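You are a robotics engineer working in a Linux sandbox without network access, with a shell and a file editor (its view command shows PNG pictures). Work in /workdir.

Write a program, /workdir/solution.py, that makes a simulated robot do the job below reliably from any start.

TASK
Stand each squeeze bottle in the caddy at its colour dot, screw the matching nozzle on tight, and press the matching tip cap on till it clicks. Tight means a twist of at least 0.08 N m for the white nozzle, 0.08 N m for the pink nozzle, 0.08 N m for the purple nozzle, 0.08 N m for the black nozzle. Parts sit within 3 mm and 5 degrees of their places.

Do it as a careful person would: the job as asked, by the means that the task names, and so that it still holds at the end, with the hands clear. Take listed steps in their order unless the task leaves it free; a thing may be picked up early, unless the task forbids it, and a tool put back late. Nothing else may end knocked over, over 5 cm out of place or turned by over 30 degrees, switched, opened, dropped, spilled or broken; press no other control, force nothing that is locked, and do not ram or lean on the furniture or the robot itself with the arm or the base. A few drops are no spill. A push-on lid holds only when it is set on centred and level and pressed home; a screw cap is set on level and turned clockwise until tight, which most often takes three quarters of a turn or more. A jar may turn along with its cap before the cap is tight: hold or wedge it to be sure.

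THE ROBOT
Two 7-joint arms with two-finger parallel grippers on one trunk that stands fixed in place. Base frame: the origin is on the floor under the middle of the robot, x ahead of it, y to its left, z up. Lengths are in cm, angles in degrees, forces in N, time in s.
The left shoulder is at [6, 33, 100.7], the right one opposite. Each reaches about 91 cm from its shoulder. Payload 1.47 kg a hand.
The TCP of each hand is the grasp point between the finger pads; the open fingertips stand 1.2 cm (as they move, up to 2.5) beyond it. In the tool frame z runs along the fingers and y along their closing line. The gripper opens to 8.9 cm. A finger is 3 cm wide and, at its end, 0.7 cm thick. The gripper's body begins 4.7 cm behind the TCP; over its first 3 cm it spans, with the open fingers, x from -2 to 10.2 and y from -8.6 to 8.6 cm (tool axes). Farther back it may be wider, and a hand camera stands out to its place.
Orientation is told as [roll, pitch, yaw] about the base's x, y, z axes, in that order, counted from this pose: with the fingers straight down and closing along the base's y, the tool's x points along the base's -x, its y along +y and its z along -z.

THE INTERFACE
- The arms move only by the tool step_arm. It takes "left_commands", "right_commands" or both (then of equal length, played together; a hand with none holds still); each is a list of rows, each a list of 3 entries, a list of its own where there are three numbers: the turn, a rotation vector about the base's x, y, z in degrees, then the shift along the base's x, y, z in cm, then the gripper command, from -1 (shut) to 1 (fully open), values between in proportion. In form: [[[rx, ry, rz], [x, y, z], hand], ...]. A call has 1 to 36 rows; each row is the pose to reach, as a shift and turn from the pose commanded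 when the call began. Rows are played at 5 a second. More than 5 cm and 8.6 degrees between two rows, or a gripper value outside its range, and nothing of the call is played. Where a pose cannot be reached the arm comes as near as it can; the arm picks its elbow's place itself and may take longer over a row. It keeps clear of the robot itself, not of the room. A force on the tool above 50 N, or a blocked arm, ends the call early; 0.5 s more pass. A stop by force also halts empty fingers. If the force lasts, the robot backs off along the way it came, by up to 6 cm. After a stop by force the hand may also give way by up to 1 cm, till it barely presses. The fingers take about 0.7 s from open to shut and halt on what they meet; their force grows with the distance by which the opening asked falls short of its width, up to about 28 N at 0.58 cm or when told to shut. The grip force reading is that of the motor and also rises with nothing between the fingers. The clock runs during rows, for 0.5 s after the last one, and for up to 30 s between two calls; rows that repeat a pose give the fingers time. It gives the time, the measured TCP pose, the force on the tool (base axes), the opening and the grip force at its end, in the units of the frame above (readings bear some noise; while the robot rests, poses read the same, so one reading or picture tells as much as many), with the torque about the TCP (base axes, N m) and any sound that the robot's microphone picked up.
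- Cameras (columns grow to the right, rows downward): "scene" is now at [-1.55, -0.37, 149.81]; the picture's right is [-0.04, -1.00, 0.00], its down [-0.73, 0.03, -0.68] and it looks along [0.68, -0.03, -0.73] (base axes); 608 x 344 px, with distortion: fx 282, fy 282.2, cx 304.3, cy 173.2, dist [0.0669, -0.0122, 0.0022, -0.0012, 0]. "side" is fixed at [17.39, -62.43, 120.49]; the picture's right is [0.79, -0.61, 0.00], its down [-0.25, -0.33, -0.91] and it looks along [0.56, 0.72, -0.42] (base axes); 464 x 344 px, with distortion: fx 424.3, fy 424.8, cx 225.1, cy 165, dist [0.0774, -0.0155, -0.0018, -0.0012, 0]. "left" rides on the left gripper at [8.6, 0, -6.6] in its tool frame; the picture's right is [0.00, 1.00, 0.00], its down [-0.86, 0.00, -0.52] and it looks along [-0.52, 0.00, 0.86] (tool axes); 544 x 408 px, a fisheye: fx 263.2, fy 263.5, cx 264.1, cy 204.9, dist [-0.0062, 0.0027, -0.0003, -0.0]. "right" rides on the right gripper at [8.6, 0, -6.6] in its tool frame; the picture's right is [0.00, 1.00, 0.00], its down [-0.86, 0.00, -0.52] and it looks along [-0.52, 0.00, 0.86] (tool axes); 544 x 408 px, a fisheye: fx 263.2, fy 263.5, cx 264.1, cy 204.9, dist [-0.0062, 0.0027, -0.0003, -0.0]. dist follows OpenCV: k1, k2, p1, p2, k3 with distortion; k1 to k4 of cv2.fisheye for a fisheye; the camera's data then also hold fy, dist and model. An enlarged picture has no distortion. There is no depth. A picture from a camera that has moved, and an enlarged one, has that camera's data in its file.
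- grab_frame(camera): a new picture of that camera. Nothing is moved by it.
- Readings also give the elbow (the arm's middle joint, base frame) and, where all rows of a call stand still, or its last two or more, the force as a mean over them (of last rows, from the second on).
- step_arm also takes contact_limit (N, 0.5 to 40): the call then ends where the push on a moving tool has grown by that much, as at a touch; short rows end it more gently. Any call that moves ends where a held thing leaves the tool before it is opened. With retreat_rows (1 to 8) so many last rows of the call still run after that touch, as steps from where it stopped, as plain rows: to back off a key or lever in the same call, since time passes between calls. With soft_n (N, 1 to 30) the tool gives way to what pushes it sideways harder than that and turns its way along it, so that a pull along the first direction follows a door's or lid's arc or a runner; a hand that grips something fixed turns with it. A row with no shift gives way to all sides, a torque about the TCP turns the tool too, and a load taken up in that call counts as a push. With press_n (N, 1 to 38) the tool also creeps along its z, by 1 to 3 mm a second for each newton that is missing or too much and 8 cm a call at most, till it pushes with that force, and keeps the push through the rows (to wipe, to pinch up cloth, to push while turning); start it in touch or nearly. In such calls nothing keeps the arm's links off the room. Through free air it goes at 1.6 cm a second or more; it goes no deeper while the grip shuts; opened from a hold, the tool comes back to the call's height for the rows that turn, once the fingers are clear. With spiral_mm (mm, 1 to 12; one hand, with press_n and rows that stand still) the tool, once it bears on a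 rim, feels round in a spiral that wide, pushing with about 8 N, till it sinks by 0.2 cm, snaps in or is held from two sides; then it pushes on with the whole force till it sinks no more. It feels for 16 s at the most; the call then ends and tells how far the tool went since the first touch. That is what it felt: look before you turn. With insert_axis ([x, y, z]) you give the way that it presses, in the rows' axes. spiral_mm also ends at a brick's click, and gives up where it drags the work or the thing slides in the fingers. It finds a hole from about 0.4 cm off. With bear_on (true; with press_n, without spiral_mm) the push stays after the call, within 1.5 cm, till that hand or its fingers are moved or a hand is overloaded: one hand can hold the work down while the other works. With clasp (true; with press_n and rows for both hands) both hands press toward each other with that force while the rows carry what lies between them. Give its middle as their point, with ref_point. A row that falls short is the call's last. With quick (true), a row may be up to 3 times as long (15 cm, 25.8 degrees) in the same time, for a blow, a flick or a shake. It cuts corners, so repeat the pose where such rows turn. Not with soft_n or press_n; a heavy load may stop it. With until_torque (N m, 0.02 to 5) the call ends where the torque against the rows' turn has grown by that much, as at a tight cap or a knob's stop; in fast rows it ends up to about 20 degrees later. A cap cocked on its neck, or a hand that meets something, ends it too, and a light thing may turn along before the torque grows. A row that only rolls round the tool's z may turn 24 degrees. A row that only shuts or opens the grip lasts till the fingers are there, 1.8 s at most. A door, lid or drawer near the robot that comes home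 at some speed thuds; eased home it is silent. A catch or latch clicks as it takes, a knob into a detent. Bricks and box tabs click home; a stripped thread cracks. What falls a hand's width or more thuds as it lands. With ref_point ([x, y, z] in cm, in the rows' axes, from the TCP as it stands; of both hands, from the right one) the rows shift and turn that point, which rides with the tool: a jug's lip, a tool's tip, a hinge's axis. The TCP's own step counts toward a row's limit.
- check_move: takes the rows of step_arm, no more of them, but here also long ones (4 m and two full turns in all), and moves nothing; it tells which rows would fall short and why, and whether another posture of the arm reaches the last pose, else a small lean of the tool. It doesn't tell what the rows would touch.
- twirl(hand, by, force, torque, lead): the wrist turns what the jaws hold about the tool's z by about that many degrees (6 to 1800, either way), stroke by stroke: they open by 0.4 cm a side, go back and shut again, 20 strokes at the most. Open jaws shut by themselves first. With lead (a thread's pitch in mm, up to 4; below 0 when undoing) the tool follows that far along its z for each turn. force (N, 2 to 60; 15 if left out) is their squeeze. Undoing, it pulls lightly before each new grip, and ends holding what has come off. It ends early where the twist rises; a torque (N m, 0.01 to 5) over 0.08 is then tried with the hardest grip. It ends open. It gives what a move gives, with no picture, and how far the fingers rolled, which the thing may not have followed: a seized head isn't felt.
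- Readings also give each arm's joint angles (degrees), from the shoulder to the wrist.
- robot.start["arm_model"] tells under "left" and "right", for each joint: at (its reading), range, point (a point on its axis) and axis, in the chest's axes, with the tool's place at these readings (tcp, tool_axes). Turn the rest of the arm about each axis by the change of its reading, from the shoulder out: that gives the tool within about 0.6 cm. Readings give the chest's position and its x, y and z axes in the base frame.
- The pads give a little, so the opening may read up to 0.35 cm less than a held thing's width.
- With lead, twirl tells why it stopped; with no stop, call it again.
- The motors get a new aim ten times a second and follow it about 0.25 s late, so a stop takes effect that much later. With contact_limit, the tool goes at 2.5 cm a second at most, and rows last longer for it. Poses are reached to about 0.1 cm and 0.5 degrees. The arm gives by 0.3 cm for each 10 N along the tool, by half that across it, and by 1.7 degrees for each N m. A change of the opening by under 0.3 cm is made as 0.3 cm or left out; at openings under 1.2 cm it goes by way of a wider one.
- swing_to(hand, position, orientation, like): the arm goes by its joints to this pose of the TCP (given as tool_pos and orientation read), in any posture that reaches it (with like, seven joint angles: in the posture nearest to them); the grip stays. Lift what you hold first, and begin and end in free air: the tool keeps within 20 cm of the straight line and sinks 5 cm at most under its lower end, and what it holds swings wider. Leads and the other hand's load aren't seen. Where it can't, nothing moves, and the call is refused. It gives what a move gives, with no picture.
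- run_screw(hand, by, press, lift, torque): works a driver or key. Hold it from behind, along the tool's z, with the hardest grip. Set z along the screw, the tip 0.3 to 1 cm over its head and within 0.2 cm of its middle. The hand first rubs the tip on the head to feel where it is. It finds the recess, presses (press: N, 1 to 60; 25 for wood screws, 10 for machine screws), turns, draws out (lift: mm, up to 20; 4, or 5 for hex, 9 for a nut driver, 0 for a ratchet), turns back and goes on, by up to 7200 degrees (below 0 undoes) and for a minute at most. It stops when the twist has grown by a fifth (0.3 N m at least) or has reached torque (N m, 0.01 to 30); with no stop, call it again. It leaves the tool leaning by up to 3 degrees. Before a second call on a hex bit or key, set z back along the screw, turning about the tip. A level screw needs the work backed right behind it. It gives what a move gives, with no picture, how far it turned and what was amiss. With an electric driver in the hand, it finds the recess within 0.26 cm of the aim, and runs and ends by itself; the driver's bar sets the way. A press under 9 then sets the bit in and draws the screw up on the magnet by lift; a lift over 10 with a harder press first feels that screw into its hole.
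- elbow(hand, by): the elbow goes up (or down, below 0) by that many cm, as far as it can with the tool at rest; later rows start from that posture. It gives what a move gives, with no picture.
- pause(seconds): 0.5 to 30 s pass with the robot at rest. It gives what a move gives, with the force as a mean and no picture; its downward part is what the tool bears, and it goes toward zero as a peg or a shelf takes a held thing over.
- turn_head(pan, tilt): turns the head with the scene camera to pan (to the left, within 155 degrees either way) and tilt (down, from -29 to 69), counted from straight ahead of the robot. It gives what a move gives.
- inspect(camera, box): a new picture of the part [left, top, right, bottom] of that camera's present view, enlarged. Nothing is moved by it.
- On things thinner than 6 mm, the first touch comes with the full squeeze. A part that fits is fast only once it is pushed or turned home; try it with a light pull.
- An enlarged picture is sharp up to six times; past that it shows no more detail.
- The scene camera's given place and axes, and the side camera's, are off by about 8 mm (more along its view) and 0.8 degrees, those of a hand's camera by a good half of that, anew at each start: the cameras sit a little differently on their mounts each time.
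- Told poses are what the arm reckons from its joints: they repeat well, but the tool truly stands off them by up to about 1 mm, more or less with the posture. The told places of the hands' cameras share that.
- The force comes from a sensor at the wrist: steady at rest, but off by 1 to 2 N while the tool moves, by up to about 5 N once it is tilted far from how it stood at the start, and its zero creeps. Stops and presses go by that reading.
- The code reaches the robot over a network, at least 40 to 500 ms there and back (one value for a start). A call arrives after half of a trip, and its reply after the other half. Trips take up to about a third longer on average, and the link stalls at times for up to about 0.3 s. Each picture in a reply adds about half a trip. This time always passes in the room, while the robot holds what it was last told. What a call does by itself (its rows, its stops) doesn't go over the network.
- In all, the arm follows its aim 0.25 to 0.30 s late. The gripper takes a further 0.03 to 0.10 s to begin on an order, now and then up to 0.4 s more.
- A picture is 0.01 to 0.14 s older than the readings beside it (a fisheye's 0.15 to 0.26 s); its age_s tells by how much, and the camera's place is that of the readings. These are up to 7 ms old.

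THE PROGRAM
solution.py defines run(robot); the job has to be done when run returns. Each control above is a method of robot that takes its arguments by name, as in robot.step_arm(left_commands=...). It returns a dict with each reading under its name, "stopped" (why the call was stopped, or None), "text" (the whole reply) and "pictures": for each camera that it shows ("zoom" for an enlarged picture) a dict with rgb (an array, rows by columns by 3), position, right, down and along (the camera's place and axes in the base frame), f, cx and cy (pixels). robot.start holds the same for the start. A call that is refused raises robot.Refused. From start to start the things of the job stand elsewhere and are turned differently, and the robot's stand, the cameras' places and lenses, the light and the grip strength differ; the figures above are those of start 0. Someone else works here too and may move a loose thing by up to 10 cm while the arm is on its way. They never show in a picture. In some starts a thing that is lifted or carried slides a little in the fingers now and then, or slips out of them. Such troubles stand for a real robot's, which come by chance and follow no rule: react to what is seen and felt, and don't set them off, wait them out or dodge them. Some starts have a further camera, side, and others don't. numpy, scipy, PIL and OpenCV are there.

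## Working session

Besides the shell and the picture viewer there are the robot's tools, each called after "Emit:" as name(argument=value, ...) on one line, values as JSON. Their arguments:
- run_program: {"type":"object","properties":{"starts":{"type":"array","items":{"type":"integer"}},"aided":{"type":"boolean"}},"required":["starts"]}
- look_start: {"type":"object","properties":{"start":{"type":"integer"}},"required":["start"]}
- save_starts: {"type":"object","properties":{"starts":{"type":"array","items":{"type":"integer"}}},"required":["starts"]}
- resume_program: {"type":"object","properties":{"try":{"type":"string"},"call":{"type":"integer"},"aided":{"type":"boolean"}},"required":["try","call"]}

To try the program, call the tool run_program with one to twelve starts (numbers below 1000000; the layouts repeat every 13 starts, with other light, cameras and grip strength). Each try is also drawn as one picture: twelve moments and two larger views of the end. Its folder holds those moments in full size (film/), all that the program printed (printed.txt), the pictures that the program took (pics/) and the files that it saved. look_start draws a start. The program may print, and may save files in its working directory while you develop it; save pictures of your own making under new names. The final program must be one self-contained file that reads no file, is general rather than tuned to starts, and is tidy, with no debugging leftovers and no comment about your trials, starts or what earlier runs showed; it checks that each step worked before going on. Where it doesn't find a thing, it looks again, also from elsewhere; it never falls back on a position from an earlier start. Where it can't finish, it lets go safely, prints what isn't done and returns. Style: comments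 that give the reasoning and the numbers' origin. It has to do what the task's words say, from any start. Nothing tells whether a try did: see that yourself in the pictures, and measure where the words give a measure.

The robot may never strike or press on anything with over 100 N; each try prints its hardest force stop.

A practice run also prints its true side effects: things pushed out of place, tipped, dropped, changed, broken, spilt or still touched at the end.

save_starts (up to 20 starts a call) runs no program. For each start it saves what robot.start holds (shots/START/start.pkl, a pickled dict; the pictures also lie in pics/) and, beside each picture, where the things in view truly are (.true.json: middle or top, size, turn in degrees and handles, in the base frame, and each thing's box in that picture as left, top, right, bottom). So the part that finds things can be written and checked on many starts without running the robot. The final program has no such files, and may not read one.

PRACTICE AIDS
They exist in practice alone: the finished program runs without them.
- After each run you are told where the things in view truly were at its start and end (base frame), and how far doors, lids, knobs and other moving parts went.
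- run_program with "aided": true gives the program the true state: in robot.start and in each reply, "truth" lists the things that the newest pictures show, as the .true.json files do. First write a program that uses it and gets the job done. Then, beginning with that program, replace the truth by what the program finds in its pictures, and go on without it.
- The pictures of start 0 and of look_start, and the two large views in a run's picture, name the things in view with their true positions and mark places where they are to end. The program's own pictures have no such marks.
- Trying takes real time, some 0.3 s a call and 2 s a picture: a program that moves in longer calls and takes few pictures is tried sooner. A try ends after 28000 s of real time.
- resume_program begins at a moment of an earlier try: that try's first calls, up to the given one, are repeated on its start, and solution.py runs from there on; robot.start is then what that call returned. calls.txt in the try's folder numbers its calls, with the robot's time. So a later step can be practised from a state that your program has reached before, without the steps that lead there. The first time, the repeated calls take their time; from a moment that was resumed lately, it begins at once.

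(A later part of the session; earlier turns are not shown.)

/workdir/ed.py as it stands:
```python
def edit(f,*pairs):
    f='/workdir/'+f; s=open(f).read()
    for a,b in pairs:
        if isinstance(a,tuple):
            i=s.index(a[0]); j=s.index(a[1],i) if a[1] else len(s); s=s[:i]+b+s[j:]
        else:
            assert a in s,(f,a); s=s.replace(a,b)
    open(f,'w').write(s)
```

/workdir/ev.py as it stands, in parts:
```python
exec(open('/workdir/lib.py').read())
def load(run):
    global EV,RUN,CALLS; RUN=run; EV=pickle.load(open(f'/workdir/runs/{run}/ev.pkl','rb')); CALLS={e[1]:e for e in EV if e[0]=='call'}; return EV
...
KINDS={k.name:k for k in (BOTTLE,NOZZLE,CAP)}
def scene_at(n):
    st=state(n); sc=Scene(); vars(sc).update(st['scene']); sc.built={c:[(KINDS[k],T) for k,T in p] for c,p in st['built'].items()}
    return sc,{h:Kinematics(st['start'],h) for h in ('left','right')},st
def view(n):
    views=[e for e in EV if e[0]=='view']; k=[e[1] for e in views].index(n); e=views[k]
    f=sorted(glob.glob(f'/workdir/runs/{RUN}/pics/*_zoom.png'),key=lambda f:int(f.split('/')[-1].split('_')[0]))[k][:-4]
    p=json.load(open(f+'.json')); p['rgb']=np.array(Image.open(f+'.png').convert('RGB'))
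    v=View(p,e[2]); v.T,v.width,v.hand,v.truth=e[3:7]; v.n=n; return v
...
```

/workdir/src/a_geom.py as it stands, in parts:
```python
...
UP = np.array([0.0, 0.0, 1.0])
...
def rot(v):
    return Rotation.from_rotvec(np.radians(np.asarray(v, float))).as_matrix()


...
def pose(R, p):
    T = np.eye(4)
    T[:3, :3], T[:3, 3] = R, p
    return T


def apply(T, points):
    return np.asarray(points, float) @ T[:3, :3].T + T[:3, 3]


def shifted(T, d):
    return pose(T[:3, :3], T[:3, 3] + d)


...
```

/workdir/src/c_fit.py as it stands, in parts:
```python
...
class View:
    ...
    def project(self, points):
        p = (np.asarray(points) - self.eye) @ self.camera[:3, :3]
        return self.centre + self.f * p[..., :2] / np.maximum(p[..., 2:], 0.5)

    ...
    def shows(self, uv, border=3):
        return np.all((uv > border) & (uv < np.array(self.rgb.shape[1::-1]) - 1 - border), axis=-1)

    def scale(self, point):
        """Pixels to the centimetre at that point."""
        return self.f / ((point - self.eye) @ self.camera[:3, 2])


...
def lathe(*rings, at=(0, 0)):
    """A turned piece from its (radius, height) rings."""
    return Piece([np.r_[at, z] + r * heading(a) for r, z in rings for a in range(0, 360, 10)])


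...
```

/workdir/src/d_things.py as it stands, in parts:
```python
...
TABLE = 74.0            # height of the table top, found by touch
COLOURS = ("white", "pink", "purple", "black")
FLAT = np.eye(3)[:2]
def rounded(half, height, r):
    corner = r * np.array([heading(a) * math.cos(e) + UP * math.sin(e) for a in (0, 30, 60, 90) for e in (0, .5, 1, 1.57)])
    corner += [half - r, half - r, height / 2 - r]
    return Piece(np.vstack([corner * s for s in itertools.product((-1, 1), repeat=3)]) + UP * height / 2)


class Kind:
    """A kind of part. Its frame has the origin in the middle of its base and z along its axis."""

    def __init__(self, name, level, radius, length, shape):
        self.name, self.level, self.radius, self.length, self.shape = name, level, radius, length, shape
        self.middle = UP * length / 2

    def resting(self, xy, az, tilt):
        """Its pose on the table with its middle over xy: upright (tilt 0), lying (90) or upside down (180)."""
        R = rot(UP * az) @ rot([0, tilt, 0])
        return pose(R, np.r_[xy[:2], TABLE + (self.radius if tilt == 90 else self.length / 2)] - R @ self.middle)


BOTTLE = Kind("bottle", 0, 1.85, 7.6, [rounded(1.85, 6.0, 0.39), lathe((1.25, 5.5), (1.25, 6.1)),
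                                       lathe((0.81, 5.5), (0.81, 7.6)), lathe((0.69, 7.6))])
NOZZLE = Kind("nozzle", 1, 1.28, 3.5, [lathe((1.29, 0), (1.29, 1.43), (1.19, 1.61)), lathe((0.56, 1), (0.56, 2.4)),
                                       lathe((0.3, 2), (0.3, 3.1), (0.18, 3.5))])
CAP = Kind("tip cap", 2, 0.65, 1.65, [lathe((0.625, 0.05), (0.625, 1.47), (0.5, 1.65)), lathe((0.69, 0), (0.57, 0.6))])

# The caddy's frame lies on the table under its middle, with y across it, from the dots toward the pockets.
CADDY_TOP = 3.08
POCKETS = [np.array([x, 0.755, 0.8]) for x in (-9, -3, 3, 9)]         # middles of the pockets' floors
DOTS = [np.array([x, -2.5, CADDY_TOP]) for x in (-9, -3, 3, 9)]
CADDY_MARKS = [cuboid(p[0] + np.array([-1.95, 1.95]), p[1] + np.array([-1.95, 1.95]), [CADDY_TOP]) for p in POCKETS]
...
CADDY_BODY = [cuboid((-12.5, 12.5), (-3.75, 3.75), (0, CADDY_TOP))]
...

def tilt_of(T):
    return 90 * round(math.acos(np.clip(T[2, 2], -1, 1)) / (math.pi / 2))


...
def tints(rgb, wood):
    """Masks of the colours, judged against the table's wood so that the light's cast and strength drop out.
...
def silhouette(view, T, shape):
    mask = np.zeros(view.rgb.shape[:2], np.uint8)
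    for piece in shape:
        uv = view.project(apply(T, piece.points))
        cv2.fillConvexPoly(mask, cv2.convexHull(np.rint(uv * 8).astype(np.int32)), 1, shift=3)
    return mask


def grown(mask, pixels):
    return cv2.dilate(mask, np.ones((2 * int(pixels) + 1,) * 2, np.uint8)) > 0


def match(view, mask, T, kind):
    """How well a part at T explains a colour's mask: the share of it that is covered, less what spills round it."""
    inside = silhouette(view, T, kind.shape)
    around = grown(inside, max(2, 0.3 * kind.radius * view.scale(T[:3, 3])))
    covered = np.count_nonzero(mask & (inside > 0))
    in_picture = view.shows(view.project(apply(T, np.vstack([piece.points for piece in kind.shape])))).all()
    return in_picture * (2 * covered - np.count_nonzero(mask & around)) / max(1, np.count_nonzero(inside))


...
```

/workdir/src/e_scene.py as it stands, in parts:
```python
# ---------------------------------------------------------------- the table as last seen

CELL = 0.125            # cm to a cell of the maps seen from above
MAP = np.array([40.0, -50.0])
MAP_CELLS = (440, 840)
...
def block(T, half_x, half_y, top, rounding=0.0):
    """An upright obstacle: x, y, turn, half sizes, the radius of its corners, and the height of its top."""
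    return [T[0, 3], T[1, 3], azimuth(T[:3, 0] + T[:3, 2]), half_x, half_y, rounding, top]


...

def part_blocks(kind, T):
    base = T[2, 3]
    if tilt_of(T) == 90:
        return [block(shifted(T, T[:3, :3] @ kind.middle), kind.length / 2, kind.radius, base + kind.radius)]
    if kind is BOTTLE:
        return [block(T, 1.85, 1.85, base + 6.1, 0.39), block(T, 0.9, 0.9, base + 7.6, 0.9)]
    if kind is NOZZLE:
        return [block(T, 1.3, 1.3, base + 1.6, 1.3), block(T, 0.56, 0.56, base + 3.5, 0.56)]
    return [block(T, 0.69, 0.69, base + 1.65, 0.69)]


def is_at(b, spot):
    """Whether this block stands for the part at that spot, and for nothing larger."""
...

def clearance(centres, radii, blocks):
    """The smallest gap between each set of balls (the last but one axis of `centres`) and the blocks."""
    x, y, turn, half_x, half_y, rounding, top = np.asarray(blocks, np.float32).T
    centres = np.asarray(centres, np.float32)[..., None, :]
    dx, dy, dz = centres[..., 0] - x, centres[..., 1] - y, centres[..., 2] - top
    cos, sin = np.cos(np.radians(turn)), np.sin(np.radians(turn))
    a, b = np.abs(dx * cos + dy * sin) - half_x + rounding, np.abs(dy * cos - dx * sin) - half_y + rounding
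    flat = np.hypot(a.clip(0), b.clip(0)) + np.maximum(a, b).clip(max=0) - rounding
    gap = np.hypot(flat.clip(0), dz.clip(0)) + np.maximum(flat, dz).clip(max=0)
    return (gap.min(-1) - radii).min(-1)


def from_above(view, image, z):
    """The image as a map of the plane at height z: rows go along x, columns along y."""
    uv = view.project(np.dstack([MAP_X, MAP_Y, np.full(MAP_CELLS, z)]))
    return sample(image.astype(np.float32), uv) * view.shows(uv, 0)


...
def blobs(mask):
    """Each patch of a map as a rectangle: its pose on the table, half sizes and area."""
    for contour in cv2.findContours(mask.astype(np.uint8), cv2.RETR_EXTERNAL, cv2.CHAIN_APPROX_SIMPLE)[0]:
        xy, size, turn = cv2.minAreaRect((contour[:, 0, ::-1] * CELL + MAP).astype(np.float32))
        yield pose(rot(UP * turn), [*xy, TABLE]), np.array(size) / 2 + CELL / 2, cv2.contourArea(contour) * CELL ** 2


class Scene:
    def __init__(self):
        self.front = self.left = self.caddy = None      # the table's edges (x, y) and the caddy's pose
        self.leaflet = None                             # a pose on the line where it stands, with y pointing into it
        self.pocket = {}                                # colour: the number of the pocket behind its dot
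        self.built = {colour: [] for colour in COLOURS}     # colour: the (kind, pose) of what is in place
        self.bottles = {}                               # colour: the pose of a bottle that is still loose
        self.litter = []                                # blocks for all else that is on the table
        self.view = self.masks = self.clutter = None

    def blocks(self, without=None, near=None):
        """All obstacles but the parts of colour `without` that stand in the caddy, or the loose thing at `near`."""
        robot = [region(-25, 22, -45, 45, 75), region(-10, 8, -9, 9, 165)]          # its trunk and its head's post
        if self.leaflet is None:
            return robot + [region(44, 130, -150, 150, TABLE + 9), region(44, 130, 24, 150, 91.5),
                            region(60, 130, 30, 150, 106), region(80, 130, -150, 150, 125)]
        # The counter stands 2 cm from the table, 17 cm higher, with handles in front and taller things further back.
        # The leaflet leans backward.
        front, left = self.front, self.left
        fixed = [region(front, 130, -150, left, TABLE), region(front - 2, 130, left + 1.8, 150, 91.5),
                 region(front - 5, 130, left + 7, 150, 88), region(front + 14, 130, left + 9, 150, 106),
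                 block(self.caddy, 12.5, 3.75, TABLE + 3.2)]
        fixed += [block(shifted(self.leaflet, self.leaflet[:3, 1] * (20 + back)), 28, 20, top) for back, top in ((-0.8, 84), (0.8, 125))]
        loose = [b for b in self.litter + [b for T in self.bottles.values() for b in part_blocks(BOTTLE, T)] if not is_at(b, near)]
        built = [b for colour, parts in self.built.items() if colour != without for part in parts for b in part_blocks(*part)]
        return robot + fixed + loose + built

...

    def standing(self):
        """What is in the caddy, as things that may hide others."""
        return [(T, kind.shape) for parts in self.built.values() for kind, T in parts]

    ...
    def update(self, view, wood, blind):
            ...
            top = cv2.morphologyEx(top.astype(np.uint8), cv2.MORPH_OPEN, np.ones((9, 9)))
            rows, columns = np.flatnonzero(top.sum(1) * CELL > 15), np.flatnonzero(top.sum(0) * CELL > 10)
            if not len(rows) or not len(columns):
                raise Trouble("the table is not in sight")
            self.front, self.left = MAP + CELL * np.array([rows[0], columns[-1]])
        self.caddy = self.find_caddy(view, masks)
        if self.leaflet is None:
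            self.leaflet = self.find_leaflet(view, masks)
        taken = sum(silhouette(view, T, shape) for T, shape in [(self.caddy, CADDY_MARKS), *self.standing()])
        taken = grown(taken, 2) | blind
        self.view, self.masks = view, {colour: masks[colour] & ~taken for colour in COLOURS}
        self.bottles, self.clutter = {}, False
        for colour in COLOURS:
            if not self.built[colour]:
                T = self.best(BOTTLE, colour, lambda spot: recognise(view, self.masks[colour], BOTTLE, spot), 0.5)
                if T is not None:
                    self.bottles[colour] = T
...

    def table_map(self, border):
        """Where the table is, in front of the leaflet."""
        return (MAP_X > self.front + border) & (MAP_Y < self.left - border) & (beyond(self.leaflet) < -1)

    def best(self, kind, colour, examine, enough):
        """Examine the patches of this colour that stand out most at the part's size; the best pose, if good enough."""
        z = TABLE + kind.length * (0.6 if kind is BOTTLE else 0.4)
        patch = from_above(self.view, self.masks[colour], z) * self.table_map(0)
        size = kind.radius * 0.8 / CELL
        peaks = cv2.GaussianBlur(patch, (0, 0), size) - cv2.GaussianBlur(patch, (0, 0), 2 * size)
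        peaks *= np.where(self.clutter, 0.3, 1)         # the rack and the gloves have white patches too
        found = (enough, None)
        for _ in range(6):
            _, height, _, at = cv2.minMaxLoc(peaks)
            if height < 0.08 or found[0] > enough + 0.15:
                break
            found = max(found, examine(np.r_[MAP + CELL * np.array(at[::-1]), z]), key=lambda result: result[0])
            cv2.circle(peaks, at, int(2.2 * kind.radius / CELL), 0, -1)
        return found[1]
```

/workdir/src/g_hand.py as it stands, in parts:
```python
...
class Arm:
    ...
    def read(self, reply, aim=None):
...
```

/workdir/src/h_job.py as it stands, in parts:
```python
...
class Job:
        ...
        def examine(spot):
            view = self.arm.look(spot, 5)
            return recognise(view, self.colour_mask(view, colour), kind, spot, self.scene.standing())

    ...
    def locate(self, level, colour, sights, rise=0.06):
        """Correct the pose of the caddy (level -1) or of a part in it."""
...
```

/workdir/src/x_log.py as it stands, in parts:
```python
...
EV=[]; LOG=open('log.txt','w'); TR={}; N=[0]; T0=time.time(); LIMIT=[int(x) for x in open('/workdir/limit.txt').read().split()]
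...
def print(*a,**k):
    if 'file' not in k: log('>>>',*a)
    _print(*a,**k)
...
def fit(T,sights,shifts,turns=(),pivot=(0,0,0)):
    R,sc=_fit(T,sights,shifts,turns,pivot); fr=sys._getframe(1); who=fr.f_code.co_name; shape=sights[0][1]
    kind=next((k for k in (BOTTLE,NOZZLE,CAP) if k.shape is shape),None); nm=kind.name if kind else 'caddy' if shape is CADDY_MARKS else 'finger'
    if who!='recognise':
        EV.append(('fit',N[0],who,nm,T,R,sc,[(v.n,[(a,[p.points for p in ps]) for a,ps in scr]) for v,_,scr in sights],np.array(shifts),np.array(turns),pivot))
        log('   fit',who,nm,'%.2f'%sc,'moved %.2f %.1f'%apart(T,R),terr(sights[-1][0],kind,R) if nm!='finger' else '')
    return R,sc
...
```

```bash
cd /workdir && cp -r src /tmp/src_017 && cat > /tmp/e.py <<'E'
import sys; sys.path.insert(0,'/workdir')
from ed import edit
edit('src/d_things.py',
(("class Kind:","# The caddy's frame"),'''class Kind:
    """A kind of part. Its frame has the origin in the middle of its base and z along its axis. `tilts` are the
    ways it can rest: upright (0), on its side (90), on its skirt's edge and its tip (120), or upside down (180)."""

    def __init__(self, name, level, radius, length, tilts, shape):
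        self.name, self.level, self.radius, self.length, self.tilts, self.shape = name, level, radius, length, tilts, shape
        self.middle = UP * length / 2
        self.points = np.vstack([piece.points for piece in shape])

    def resting(self, xy, az, tilt):
        """Its pose on the table with its middle over xy."""
        R = rot(UP * az) @ rot([0, tilt, 0])
        return pose(R, np.r_[xy[:2], TABLE - ((self.points - self.middle) @ R[2]).min()] - R @ self.middle)


BOTTLE = Kind("bottle", 0, 1.85, 7.6, (0, 90),
              [rounded(1.85, 6.0, 0.39), lathe((1.25, 5.5), (1.25, 6.1)), lathe((0.81, 5.5), (0.81, 7.6)), lathe((0.69, 7.6))])
NOZZLE = Kind("nozzle", 1, 1.28, 3.5, (0, 90, 120),
              [lathe((1.29, 0), (1.29, 1.43), (1.19, 1.61)), lathe((0.56, 1), (0.56, 2.4)), lathe((0.3, 2), (0.3, 3.1), (0.18, 3.5))])
CAP = Kind("tip cap", 2, 0.65, 1.65, (0, 90, 180),
           [lathe((0.625, 0.05), (0.625, 1.47), (0.5, 1.65)), lathe((0.69, 0), (0.57, 0.6))])

'''),
(("def tilt_of(T):","\n\n# ------"),'''def lies(T):
    return abs(T[2, 2]) < 0.7
'''),
(("def match(view","\n\n\n@@") if False else ("def match(view",None),'''def surround(view, inside, kind, spot):
    """Weights for a silhouette: 1 inside it, and -1 in a band round it."""
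    return 2.0 * inside - grown(inside, max(2, 0.3 * kind.radius * view.scale(spot)))


def match(view, mask, T, kind):
    """How well a part at T explains a colour's mask: the share of it that is covered, less what spills round it."""
    inside = silhouette(view, T, kind.shape)
    return surround(view, inside, kind, T[:3, 3])[mask].sum() / max(1, np.count_nonzero(inside))


def recognise(view, mask, kind, spot, screens=()):
    """The resting pose near `spot` in which a part of this kind best explains the picture, with a score up to 1."""
    seen = cv2.GaussianBlur(mask.astype(np.float32), (0, 0), 0.12 * view.scale(spot))
    reach = int(0.45 * kind.length * view.scale(spot))

    def slide(az, tilt):
        """Move this guess's silhouette over the mask to where it fits best."""
        T = kind.resting(spot, az, tilt)
        middle, weights = apply(T, kind.middle), surround(view, silhouette(view, T, kind.shape), kind, spot).astype(np.float32)
        x, y, w, h = cv2.boundingRect(np.uint8(weights != 0))
        if not w * h:
            return -math.inf, az, spot
        window = np.pad(seen, reach)[y:y + h + 2 * reach, x:x + w + 2 * reach]
        _, cover, _, at = cv2.minMaxLoc(cv2.matchTemplate(window, weights[y:y + h, x:x + w], cv2.TM_CCORR))
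        return cover - 0.3 * np.count_nonzero(weights > 0), az, view.locate(view.project(middle) + at - reach, middle[2])

    results = [(0.0, None)]
    for tilt in kind.tilts:
        turns = range(0, 360, 20) if tilt % 180 else range(0, 90, 18) if kind is BOTTLE else [0]
        guesses = sorted((slide(az, tilt) for az in turns), key=lambda guess: -guess[0])[:3]
        if kind is CAP and tilt == 90:          # its two ends look nearly alike
            guesses = [(cover, az + flip, xy) for cover, az, xy in guesses[:2] for flip in (0, 180)]
        for _, az, xy in guesses:
            T, edges = fit(kind.resting(xy, az, tilt), [(view, kind.shape, screens)], FLAT * 0.3 * kind.radius,
                           [UP * 18] if len(turns) > 1 else [], kind.middle)
            if view.shows(view.project(apply(T, kind.points))).all():
                results.append((0.6 * edges + 0.4 * match(view, mask, T, kind), T))
    return max(results, key=lambda result: result[0])


'''))
edit('src/e_scene.py',
(("def part_blocks(kind, T):","def clearance("),'''def part_blocks(kind, T):
    top, middle = apply(T, kind.points)[:, 2].max(), shifted(T, T[:3, :3] @ kind.middle)
    if lies(T):
        return [block(middle, kind.length / 2, kind.radius, top)]
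    if kind is BOTTLE:
        return [block(T, 1.85, 1.85, top - 1.5, 0.39), block(T, 0.9, 0.9, top, 0.9)]
    if kind is NOZZLE:
        return [block(T, 1.3, 1.3, top - 1.9, 1.3), block(T, 0.56, 0.56, top, 0.56)]
    return [block(T, 0.69, 0.69, top, 0.69)]


'''),
(("        self.bottles = {}    ","        robot = ["),'''        self.loose = {}                                 # (kind, colour): the pose of a part recognised on the table
        self.other = np.zeros(MAP_CELLS, bool)          # a map of all else that is on the table ...
        self.litter = []                                # ... and blocks for it
        self.view = self.masks = self.foreign = self.in_view = None

    def blocks(self, without=None, taking=None):
        """All obstacles but the parts of colour `without` that stand in the caddy, or the loose part `taking`."""
'''),
(("        loose = [b for b in self.litter","    def standing("),'''        parts = [(key[0], T) for key, T in self.loose.items() if key != taking]
        parts += [part for colour, stack in self.built.items() if colour != without for part in stack]
        return robot + fixed + self.litter + [b for part in parts for b in part_blocks(*part)]

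'''),
(("        taken = sum(silhouette(view, T, shape) for T, shape in [(self.caddy","    def table_map("),'''        taken = covered(view, [(self.caddy, CADDY_MARKS), *self.standing()]) | blind
        self.view, self.masks = view, {colour: masks[colour] & ~taken for colour in COLOURS}
        self.foreign = (~masks["wood"] & ~taken & ~covered(view, [(self.caddy, CADDY_BODY)])) | np.any(list(self.masks.values()), axis=0)
        self.in_view = from_above(view, ~blind, TABLE) > 0.5
        self.loose = {(kind, colour): T for (kind, colour), T in self.loose.items()
                      if not view.shows(view.project(apply(T, kind.points))).all() or match(view, self.masks[colour], T, kind) > 0.3}
        self.map_litter()

    def unexplained(self, mask, z):
        """A map of this mask of the last picture, without the parts that have been recognised."""
        parts = covered(self.view, [(T, kind.shape) for (kind, _), T in self.loose.items()])
        return from_above(self.view, mask & ~parts, z)

    def map_litter(self):
        """Blocks for what has not been recognised; out of view, things are taken to be as they were."""
        other = np.where(self.in_view, self.unexplained(self.foreign, TABLE) > 0.5, self.other) & self.table_map(0.5)
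        self.other = cv2.morphologyEx(other.astype(np.uint8), cv2.MORPH_OPEN, np.ones((5, 5))) > 0
        # Heights go by size: tip caps, nozzles, and the cups, rack and tray, or a bottle while one is missing.
        # Stains are too small, or pass for caps.
        tall = 4.7 if all(self.built[colour] or (BOTTLE, colour) in self.loose for colour in COLOURS) else BOTTLE.length
        self.litter = [block(T, *(half + 0.25), TABLE + (1.7 if area < 3.2 else 3.6 if area < 11 else tall), min(half.min() * 0.6, 1))
                       for T, half, area in blobs(self.other) if area > 0.7]

'''),
(("    def best(self",None),'''    def search(self, kind, colour, examine):
        """Examine the patches of this colour that stand out most at the part's size, and note the best pose if it is
        good enough: such parts score 0.7 to 0.9, and other things under 0.6."""
        z = TABLE + kind.length * (0.6 if kind is BOTTLE else 0.4)
        patch = self.unexplained(self.masks[colour], z) * self.table_map(0)
        size = kind.radius * 0.8 / CELL
        peaks = cv2.GaussianBlur(patch, (0, 0), size) - cv2.GaussianBlur(patch, (0, 0), 2 * size)
        patches, _ = ndimage.label(self.other)
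        clutter = self.other & (np.bincount(patches.ravel())[patches] * CELL ** 2 > 50)
        peaks *= np.where(grown(clutter.astype(np.uint8), 1 / CELL), 0.5, 1)        # the rack and the gloves are white too
        found = (0.62, None)
        for _ in range(7):
            _, height, _, at = cv2.minMaxLoc(peaks)
            if height < 0.06 or found[0] > 0.72:
                break
            found = max(found, examine(np.r_[MAP + CELL * np.array(at[::-1]), z]), key=lambda result: result[0])
            cv2.circle(peaks, at, int(2.2 * kind.radius / CELL), 0, -1)
        if found[1] is not None:
            self.loose[kind, colour] = found[1]
            self.map_litter()


'''),
("""def from_above(view""",'''def covered(view, things):
    """Where these (pose, shape) pairs are in the picture, with a little to spare."""
    return grown(sum((silhouette(view, *thing) for thing in things), np.zeros(view.rgb.shape[:2], np.uint8)), 2)


def from_above(view'''))
E
python /tmp/e.py && cat > t15.py <<'E'
# re-run recognise on the zooms of run 017 (nozzles, caps) and report
exec(open('/workdir/ev.py').read())
def colour_mask(v,wood,c):
    w=tints(v.smooth,wood)['wood']; return tints(v.smooth,np.median(v.smooth[w],axis=0) if w.mean()>.15 else wood)[c]
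def truth_err(v,kind,T):
    mid=apply(T,kind.middle); ts=[t for t in v.truth if kind.name in t['name']]
    if not ts: return None,99,0
    t=min(ts,key=lambda t:math.dist(t['centre'],mid)); return t,math.dist(t['centre'],mid),math.degrees(math.acos(np.clip(T[2,2],-1,1)))
if __name__=='__main__':
  for run in sys.argv[1:]:
    load(run); out=[]; t0=time.time()
    for e in EV:
        if e[0]=='rec' and e[2]!='bottle':
            v=view(e[1]); kind=KINDS[e[2]]; sc,_,st=scene_at(e[1]); spot=e[3]
            ms={c:colour_mask(v,st['wood'],c) for c in COLOURS}; u,w=v.project(spot).astype(int); c=max(COLOURS,key=lambda c:ms[c][max(0,w-12):w+12,max(0,u-12):u+12].sum())
            s,T=recognise(v,ms[c],kind,spot,sc.standing())
            if T is None: out.append('none'); continue
            t,d,tilt=truth_err(v,kind,T); flip=e[5] is not None and T[:3,2]@e[5][:3,2]<.9
            out.append(f"{c[:2]}{kind.name[0]}{s:.2f}({e[4]:.2f})"+('' if d<.7 and abs(tilt-t['tilt'])<8 else f"!d{d:.1f}t{tilt:.0f}/{t and t['tilt']}")+('F' if flip and d<.7 else ''))
    print(run[-3:],'%.0fs'%(time.time()-t0),' '.join(out),flush=True)
E
export OMP_NUM_THREADS=1; (python t15.py 017_start10{0,1,2,3,4} & python t15.py 017_start1{05,06,07,08,09,11}; wait)
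```

```text
105 10s whn0.88(0.88) pin0.91(0.91) pun0.87(0.88) bln0.87(0.87) wht0.79(0.79) put0.91(0.09)F wht0.40(0.31)!d9.5t90/90 wht0.40(0.28)!d11.5t90/90 wht0.39(0.26)!d13.9t90/90 wht0.40(0.31)!d9.5t90/90 pit0.89(0.89) put0.91(0.91) blt0.86(0.87) blt0.89(0.89) wht0.84(0.84)
100 15s pin0.90(0.90) pun0.93(0.93) bln0.85(0.85) bln0.85(0.53)F whn0.35(0.24)!d47.6t90/90 bln0.27(0.20)!d50.3t120/90 bln0.84(0.53)F bln0.26(0.21)!d50.2t120/90 bln0.32(0.28)!d48.3t0/90 bln0.85(0.55)F bln0.26(0.21)!d50.3t120/90 bln0.84(0.56)F bln0.85(0.52)F whn0.32(0.28)!d47.5t90/90 bln0.26(0.22)!d50.2t120/90 bln0.85(0.56)F bln0.25(0.18)!d50.2t120/90 pit0.91(0.92) put0.94(0.94) pit0.92(0.92) pit0.92(0.92) pit0.94(0.94)
106 14s whn0.77(0.78) whn0.30(0.24)!d21.6t120/90 whn0.27(0.15)!d13.3t120/90 whn0.27(0.23)!d12.5t120/90 whn0.28(0.23)!d15.8t120/90 whn0.24(0.20)!d8.0t90/90 pin0.92(0.92) pun0.90(0.90) bln0.88(0.87) wht0.70(0.70) wht0.41(0.31)!d17.6t90/90 wht0.41(0.28)!d19.3t90/90 wht0.41(0.30)!d21.3t90/90 wht0.40(0.31)!d20.1t90/90 wht0.41(0.31)!d16.9t90/90 pit0.93(0.93) put0.90(0.90) blt0.89(0.89) pit0.90(0.90) pit0.91(0.91)
101 9s whn0.81(0.81) pin0.88(0.88) pun0.92(0.92) bln0.80(0.80) wht0.78(0.78) wht0.40(0.31)!d28.3t90/90 wht0.43(0.31)!d32.6t90/90 wht0.43(0.30)!d29.3t90/90 wht0.40(0.27)!d23.3t90/90 wht0.40(0.27)!d23.7t90/90 pit0.91(0.91) put0.88(0.89) blt0.89(0.89) wht0.41(0.14)!d19.0t90/90 wht0.41(0.06)!d18.7t90/90 blt0.88(0.89)
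107 13s whn0.75(0.74) whn0.37(0.25)!d15.0t120/90 whn0.35(0.26)!d27.5t120/90 whn0.27(0.17)!d14.8t120/90 whn0.27(0.16)!d13.3t120/90 whn0.29(0.23)!d17.2t120/90 pin0.90(0.90) pun0.90(0.90) bln0.90(0.90) wht0.68(0.68) wht0.56(0.34)!d0.2t180/0 wht0.49(0.32)!d6.6t90/90 wht0.45(0.36)!d28.6t90/90 wht0.42(0.33)!d17.8t90/90 wht0.42(0.32)!d6.6t90/90 pit0.90(0.90) put0.91(0.92) blt0.73(0.73) wht0.49(0.07)!d6.6t90/90
102 15s whn0.84(0.84) pin0.90(0.90) pun0.84(0.84) bln0.87(0.87) bln0.23(0.21)!d42.7t120/90 bln0.82(0.82) whn0.33(0.25)!d39.9t90/90 bln0.26(0.23)!d42.8t120/90 bln0.81(0.81) bln0.23(0.23)!d51.2t90/0 whn0.27(0.29)!d50.0t90/0 bln0.82(0.82) wht0.77(0.78) wht0.43(0.33)!d14.5t90/0 wht0.41(0.32)!d16.8t90/0 wht0.42(0.29)!d21.9t90/0 wht0.42(0.32)!d15.4t90/0 wht0.45(0.31)!d23.9t90/0 pit0.90(0.90) put0.93(0.93) blt0.82(0.83) blt0.82(0.83) blt0.82(0.82) blt0.86(0.87)
108 9s whn0.82(0.82) pin0.89(0.89) pun0.90(0.90) bln0.85(0.85) wht0.67(0.76) wht0.43(0.34)!d32.9t90/90 wht0.49(0.31)!d18.5t90/90 wht0.41(0.29)!d25.5t90/90 wht0.26(0.34)!d26.5t180/90 wht0.38(0.30)!d18.0t90/90 pit0.94(0.94) put0.93(0.92) blt0.91(0.86) blt0.86(0.86) blt0.86(0.86)
103 10s whn0.80(0.80) pin0.91(0.91) pun0.86(0.86) bln0.84(0.84) pun0.87(0.87) bln0.85(0.85) wht0.78(0.78) wht0.42(0.32)!d19.0t90/90 wht0.41(0.30)!d19.8t90/90 wht0.41(0.33)!d17.9t90/90 wht0.41(0.28)!d22.6t90/90 wht0.42(0.29)!d21.2t90/90 pit0.91(0.91) put0.92(0.92) blt0.90(0.90)
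109 8s pin0.21(0.20)!d7.9t90/90 pun0.93(0.93) bln0.81(0.81) pin0.21(0.20)!d7.5t120/90 pin0.20(0.20)!d14.1t0/0 pin0.85(0.85) pit0.91(0.91) put0.89(0.90) blt0.87(0.87)
104 11s whn0.68(0.68) whn0.24(0.22)!d4.7t90/90 whn0.39(0.32)!d15.8t120/90 whn0.32(0.24)!d17.6t120/90 whn0.26(0.24)!d11.4t120/90 whn0.28(0.22)!d7.1t120/90 pin0.90(0.90) pun0.85(0.85) bln0.87(0.87) bln0.84(0.85) bln0.84(0.84) wht0.85(0.85) pit0.93(0.93) put0.92(0.92) blt0.86(0.86)
111 10s whn0.88(0.88) pin0.92(0.92) pun0.90(0.89) bln0.84(0.84) wht0.69(0.69) wht0.40(0.31)!d26.9t90/90 wht0.40(0.26)!d25.3t90/90 wht0.41(0.30)!d20.9t90/90 wht0.43(0.43)!d30.9t90/90 wht0.43(0.30)!d30.4t90/90 pit0.93(0.93) put0.94(0.94) blt0.91(0.91)
```

```bash
cd /workdir && ls && wc -l src/* && cat mk.sh
```

```text
dev.py
e1.py
e2.py
e3.py
e4.py
e5.py
e6.py
e7.py
e8.py
e9.py
ed.py
ev.py
lg.sh
lib.py
limit.txt
log.txt
mk.sh
mont.py
mounts.pkl
pics
runs
shots
solution.py
src
start0
summ.py
t1.py
t10.py
t11.py
t12.py
t13.py
t14.py
t15.py
t2.py
t3.py
t4.py
t4b.py
t5.py
t6.py
t7.py
t8.py
t9.py
v
   83 src/a_geom.py
  120 src/b_arm.py
  157 src/c_fit.py
  138 src/d_things.py
  195 src/e_scene.py
  323 src/f_move.py
  145 src/g_hand.py
  347 src/h_job.py
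  137 src/k0.py
  119 src/x_dev.py
   90 src/x_log.py
 1854 total
#!/bin/sh
cd /workdir; cat src/[a-v]_*.py > solution.py
[ "$1" = dev ] && cat src/x_log.py >> solution.py
python -c "import solution" && wc -l solution.py
```

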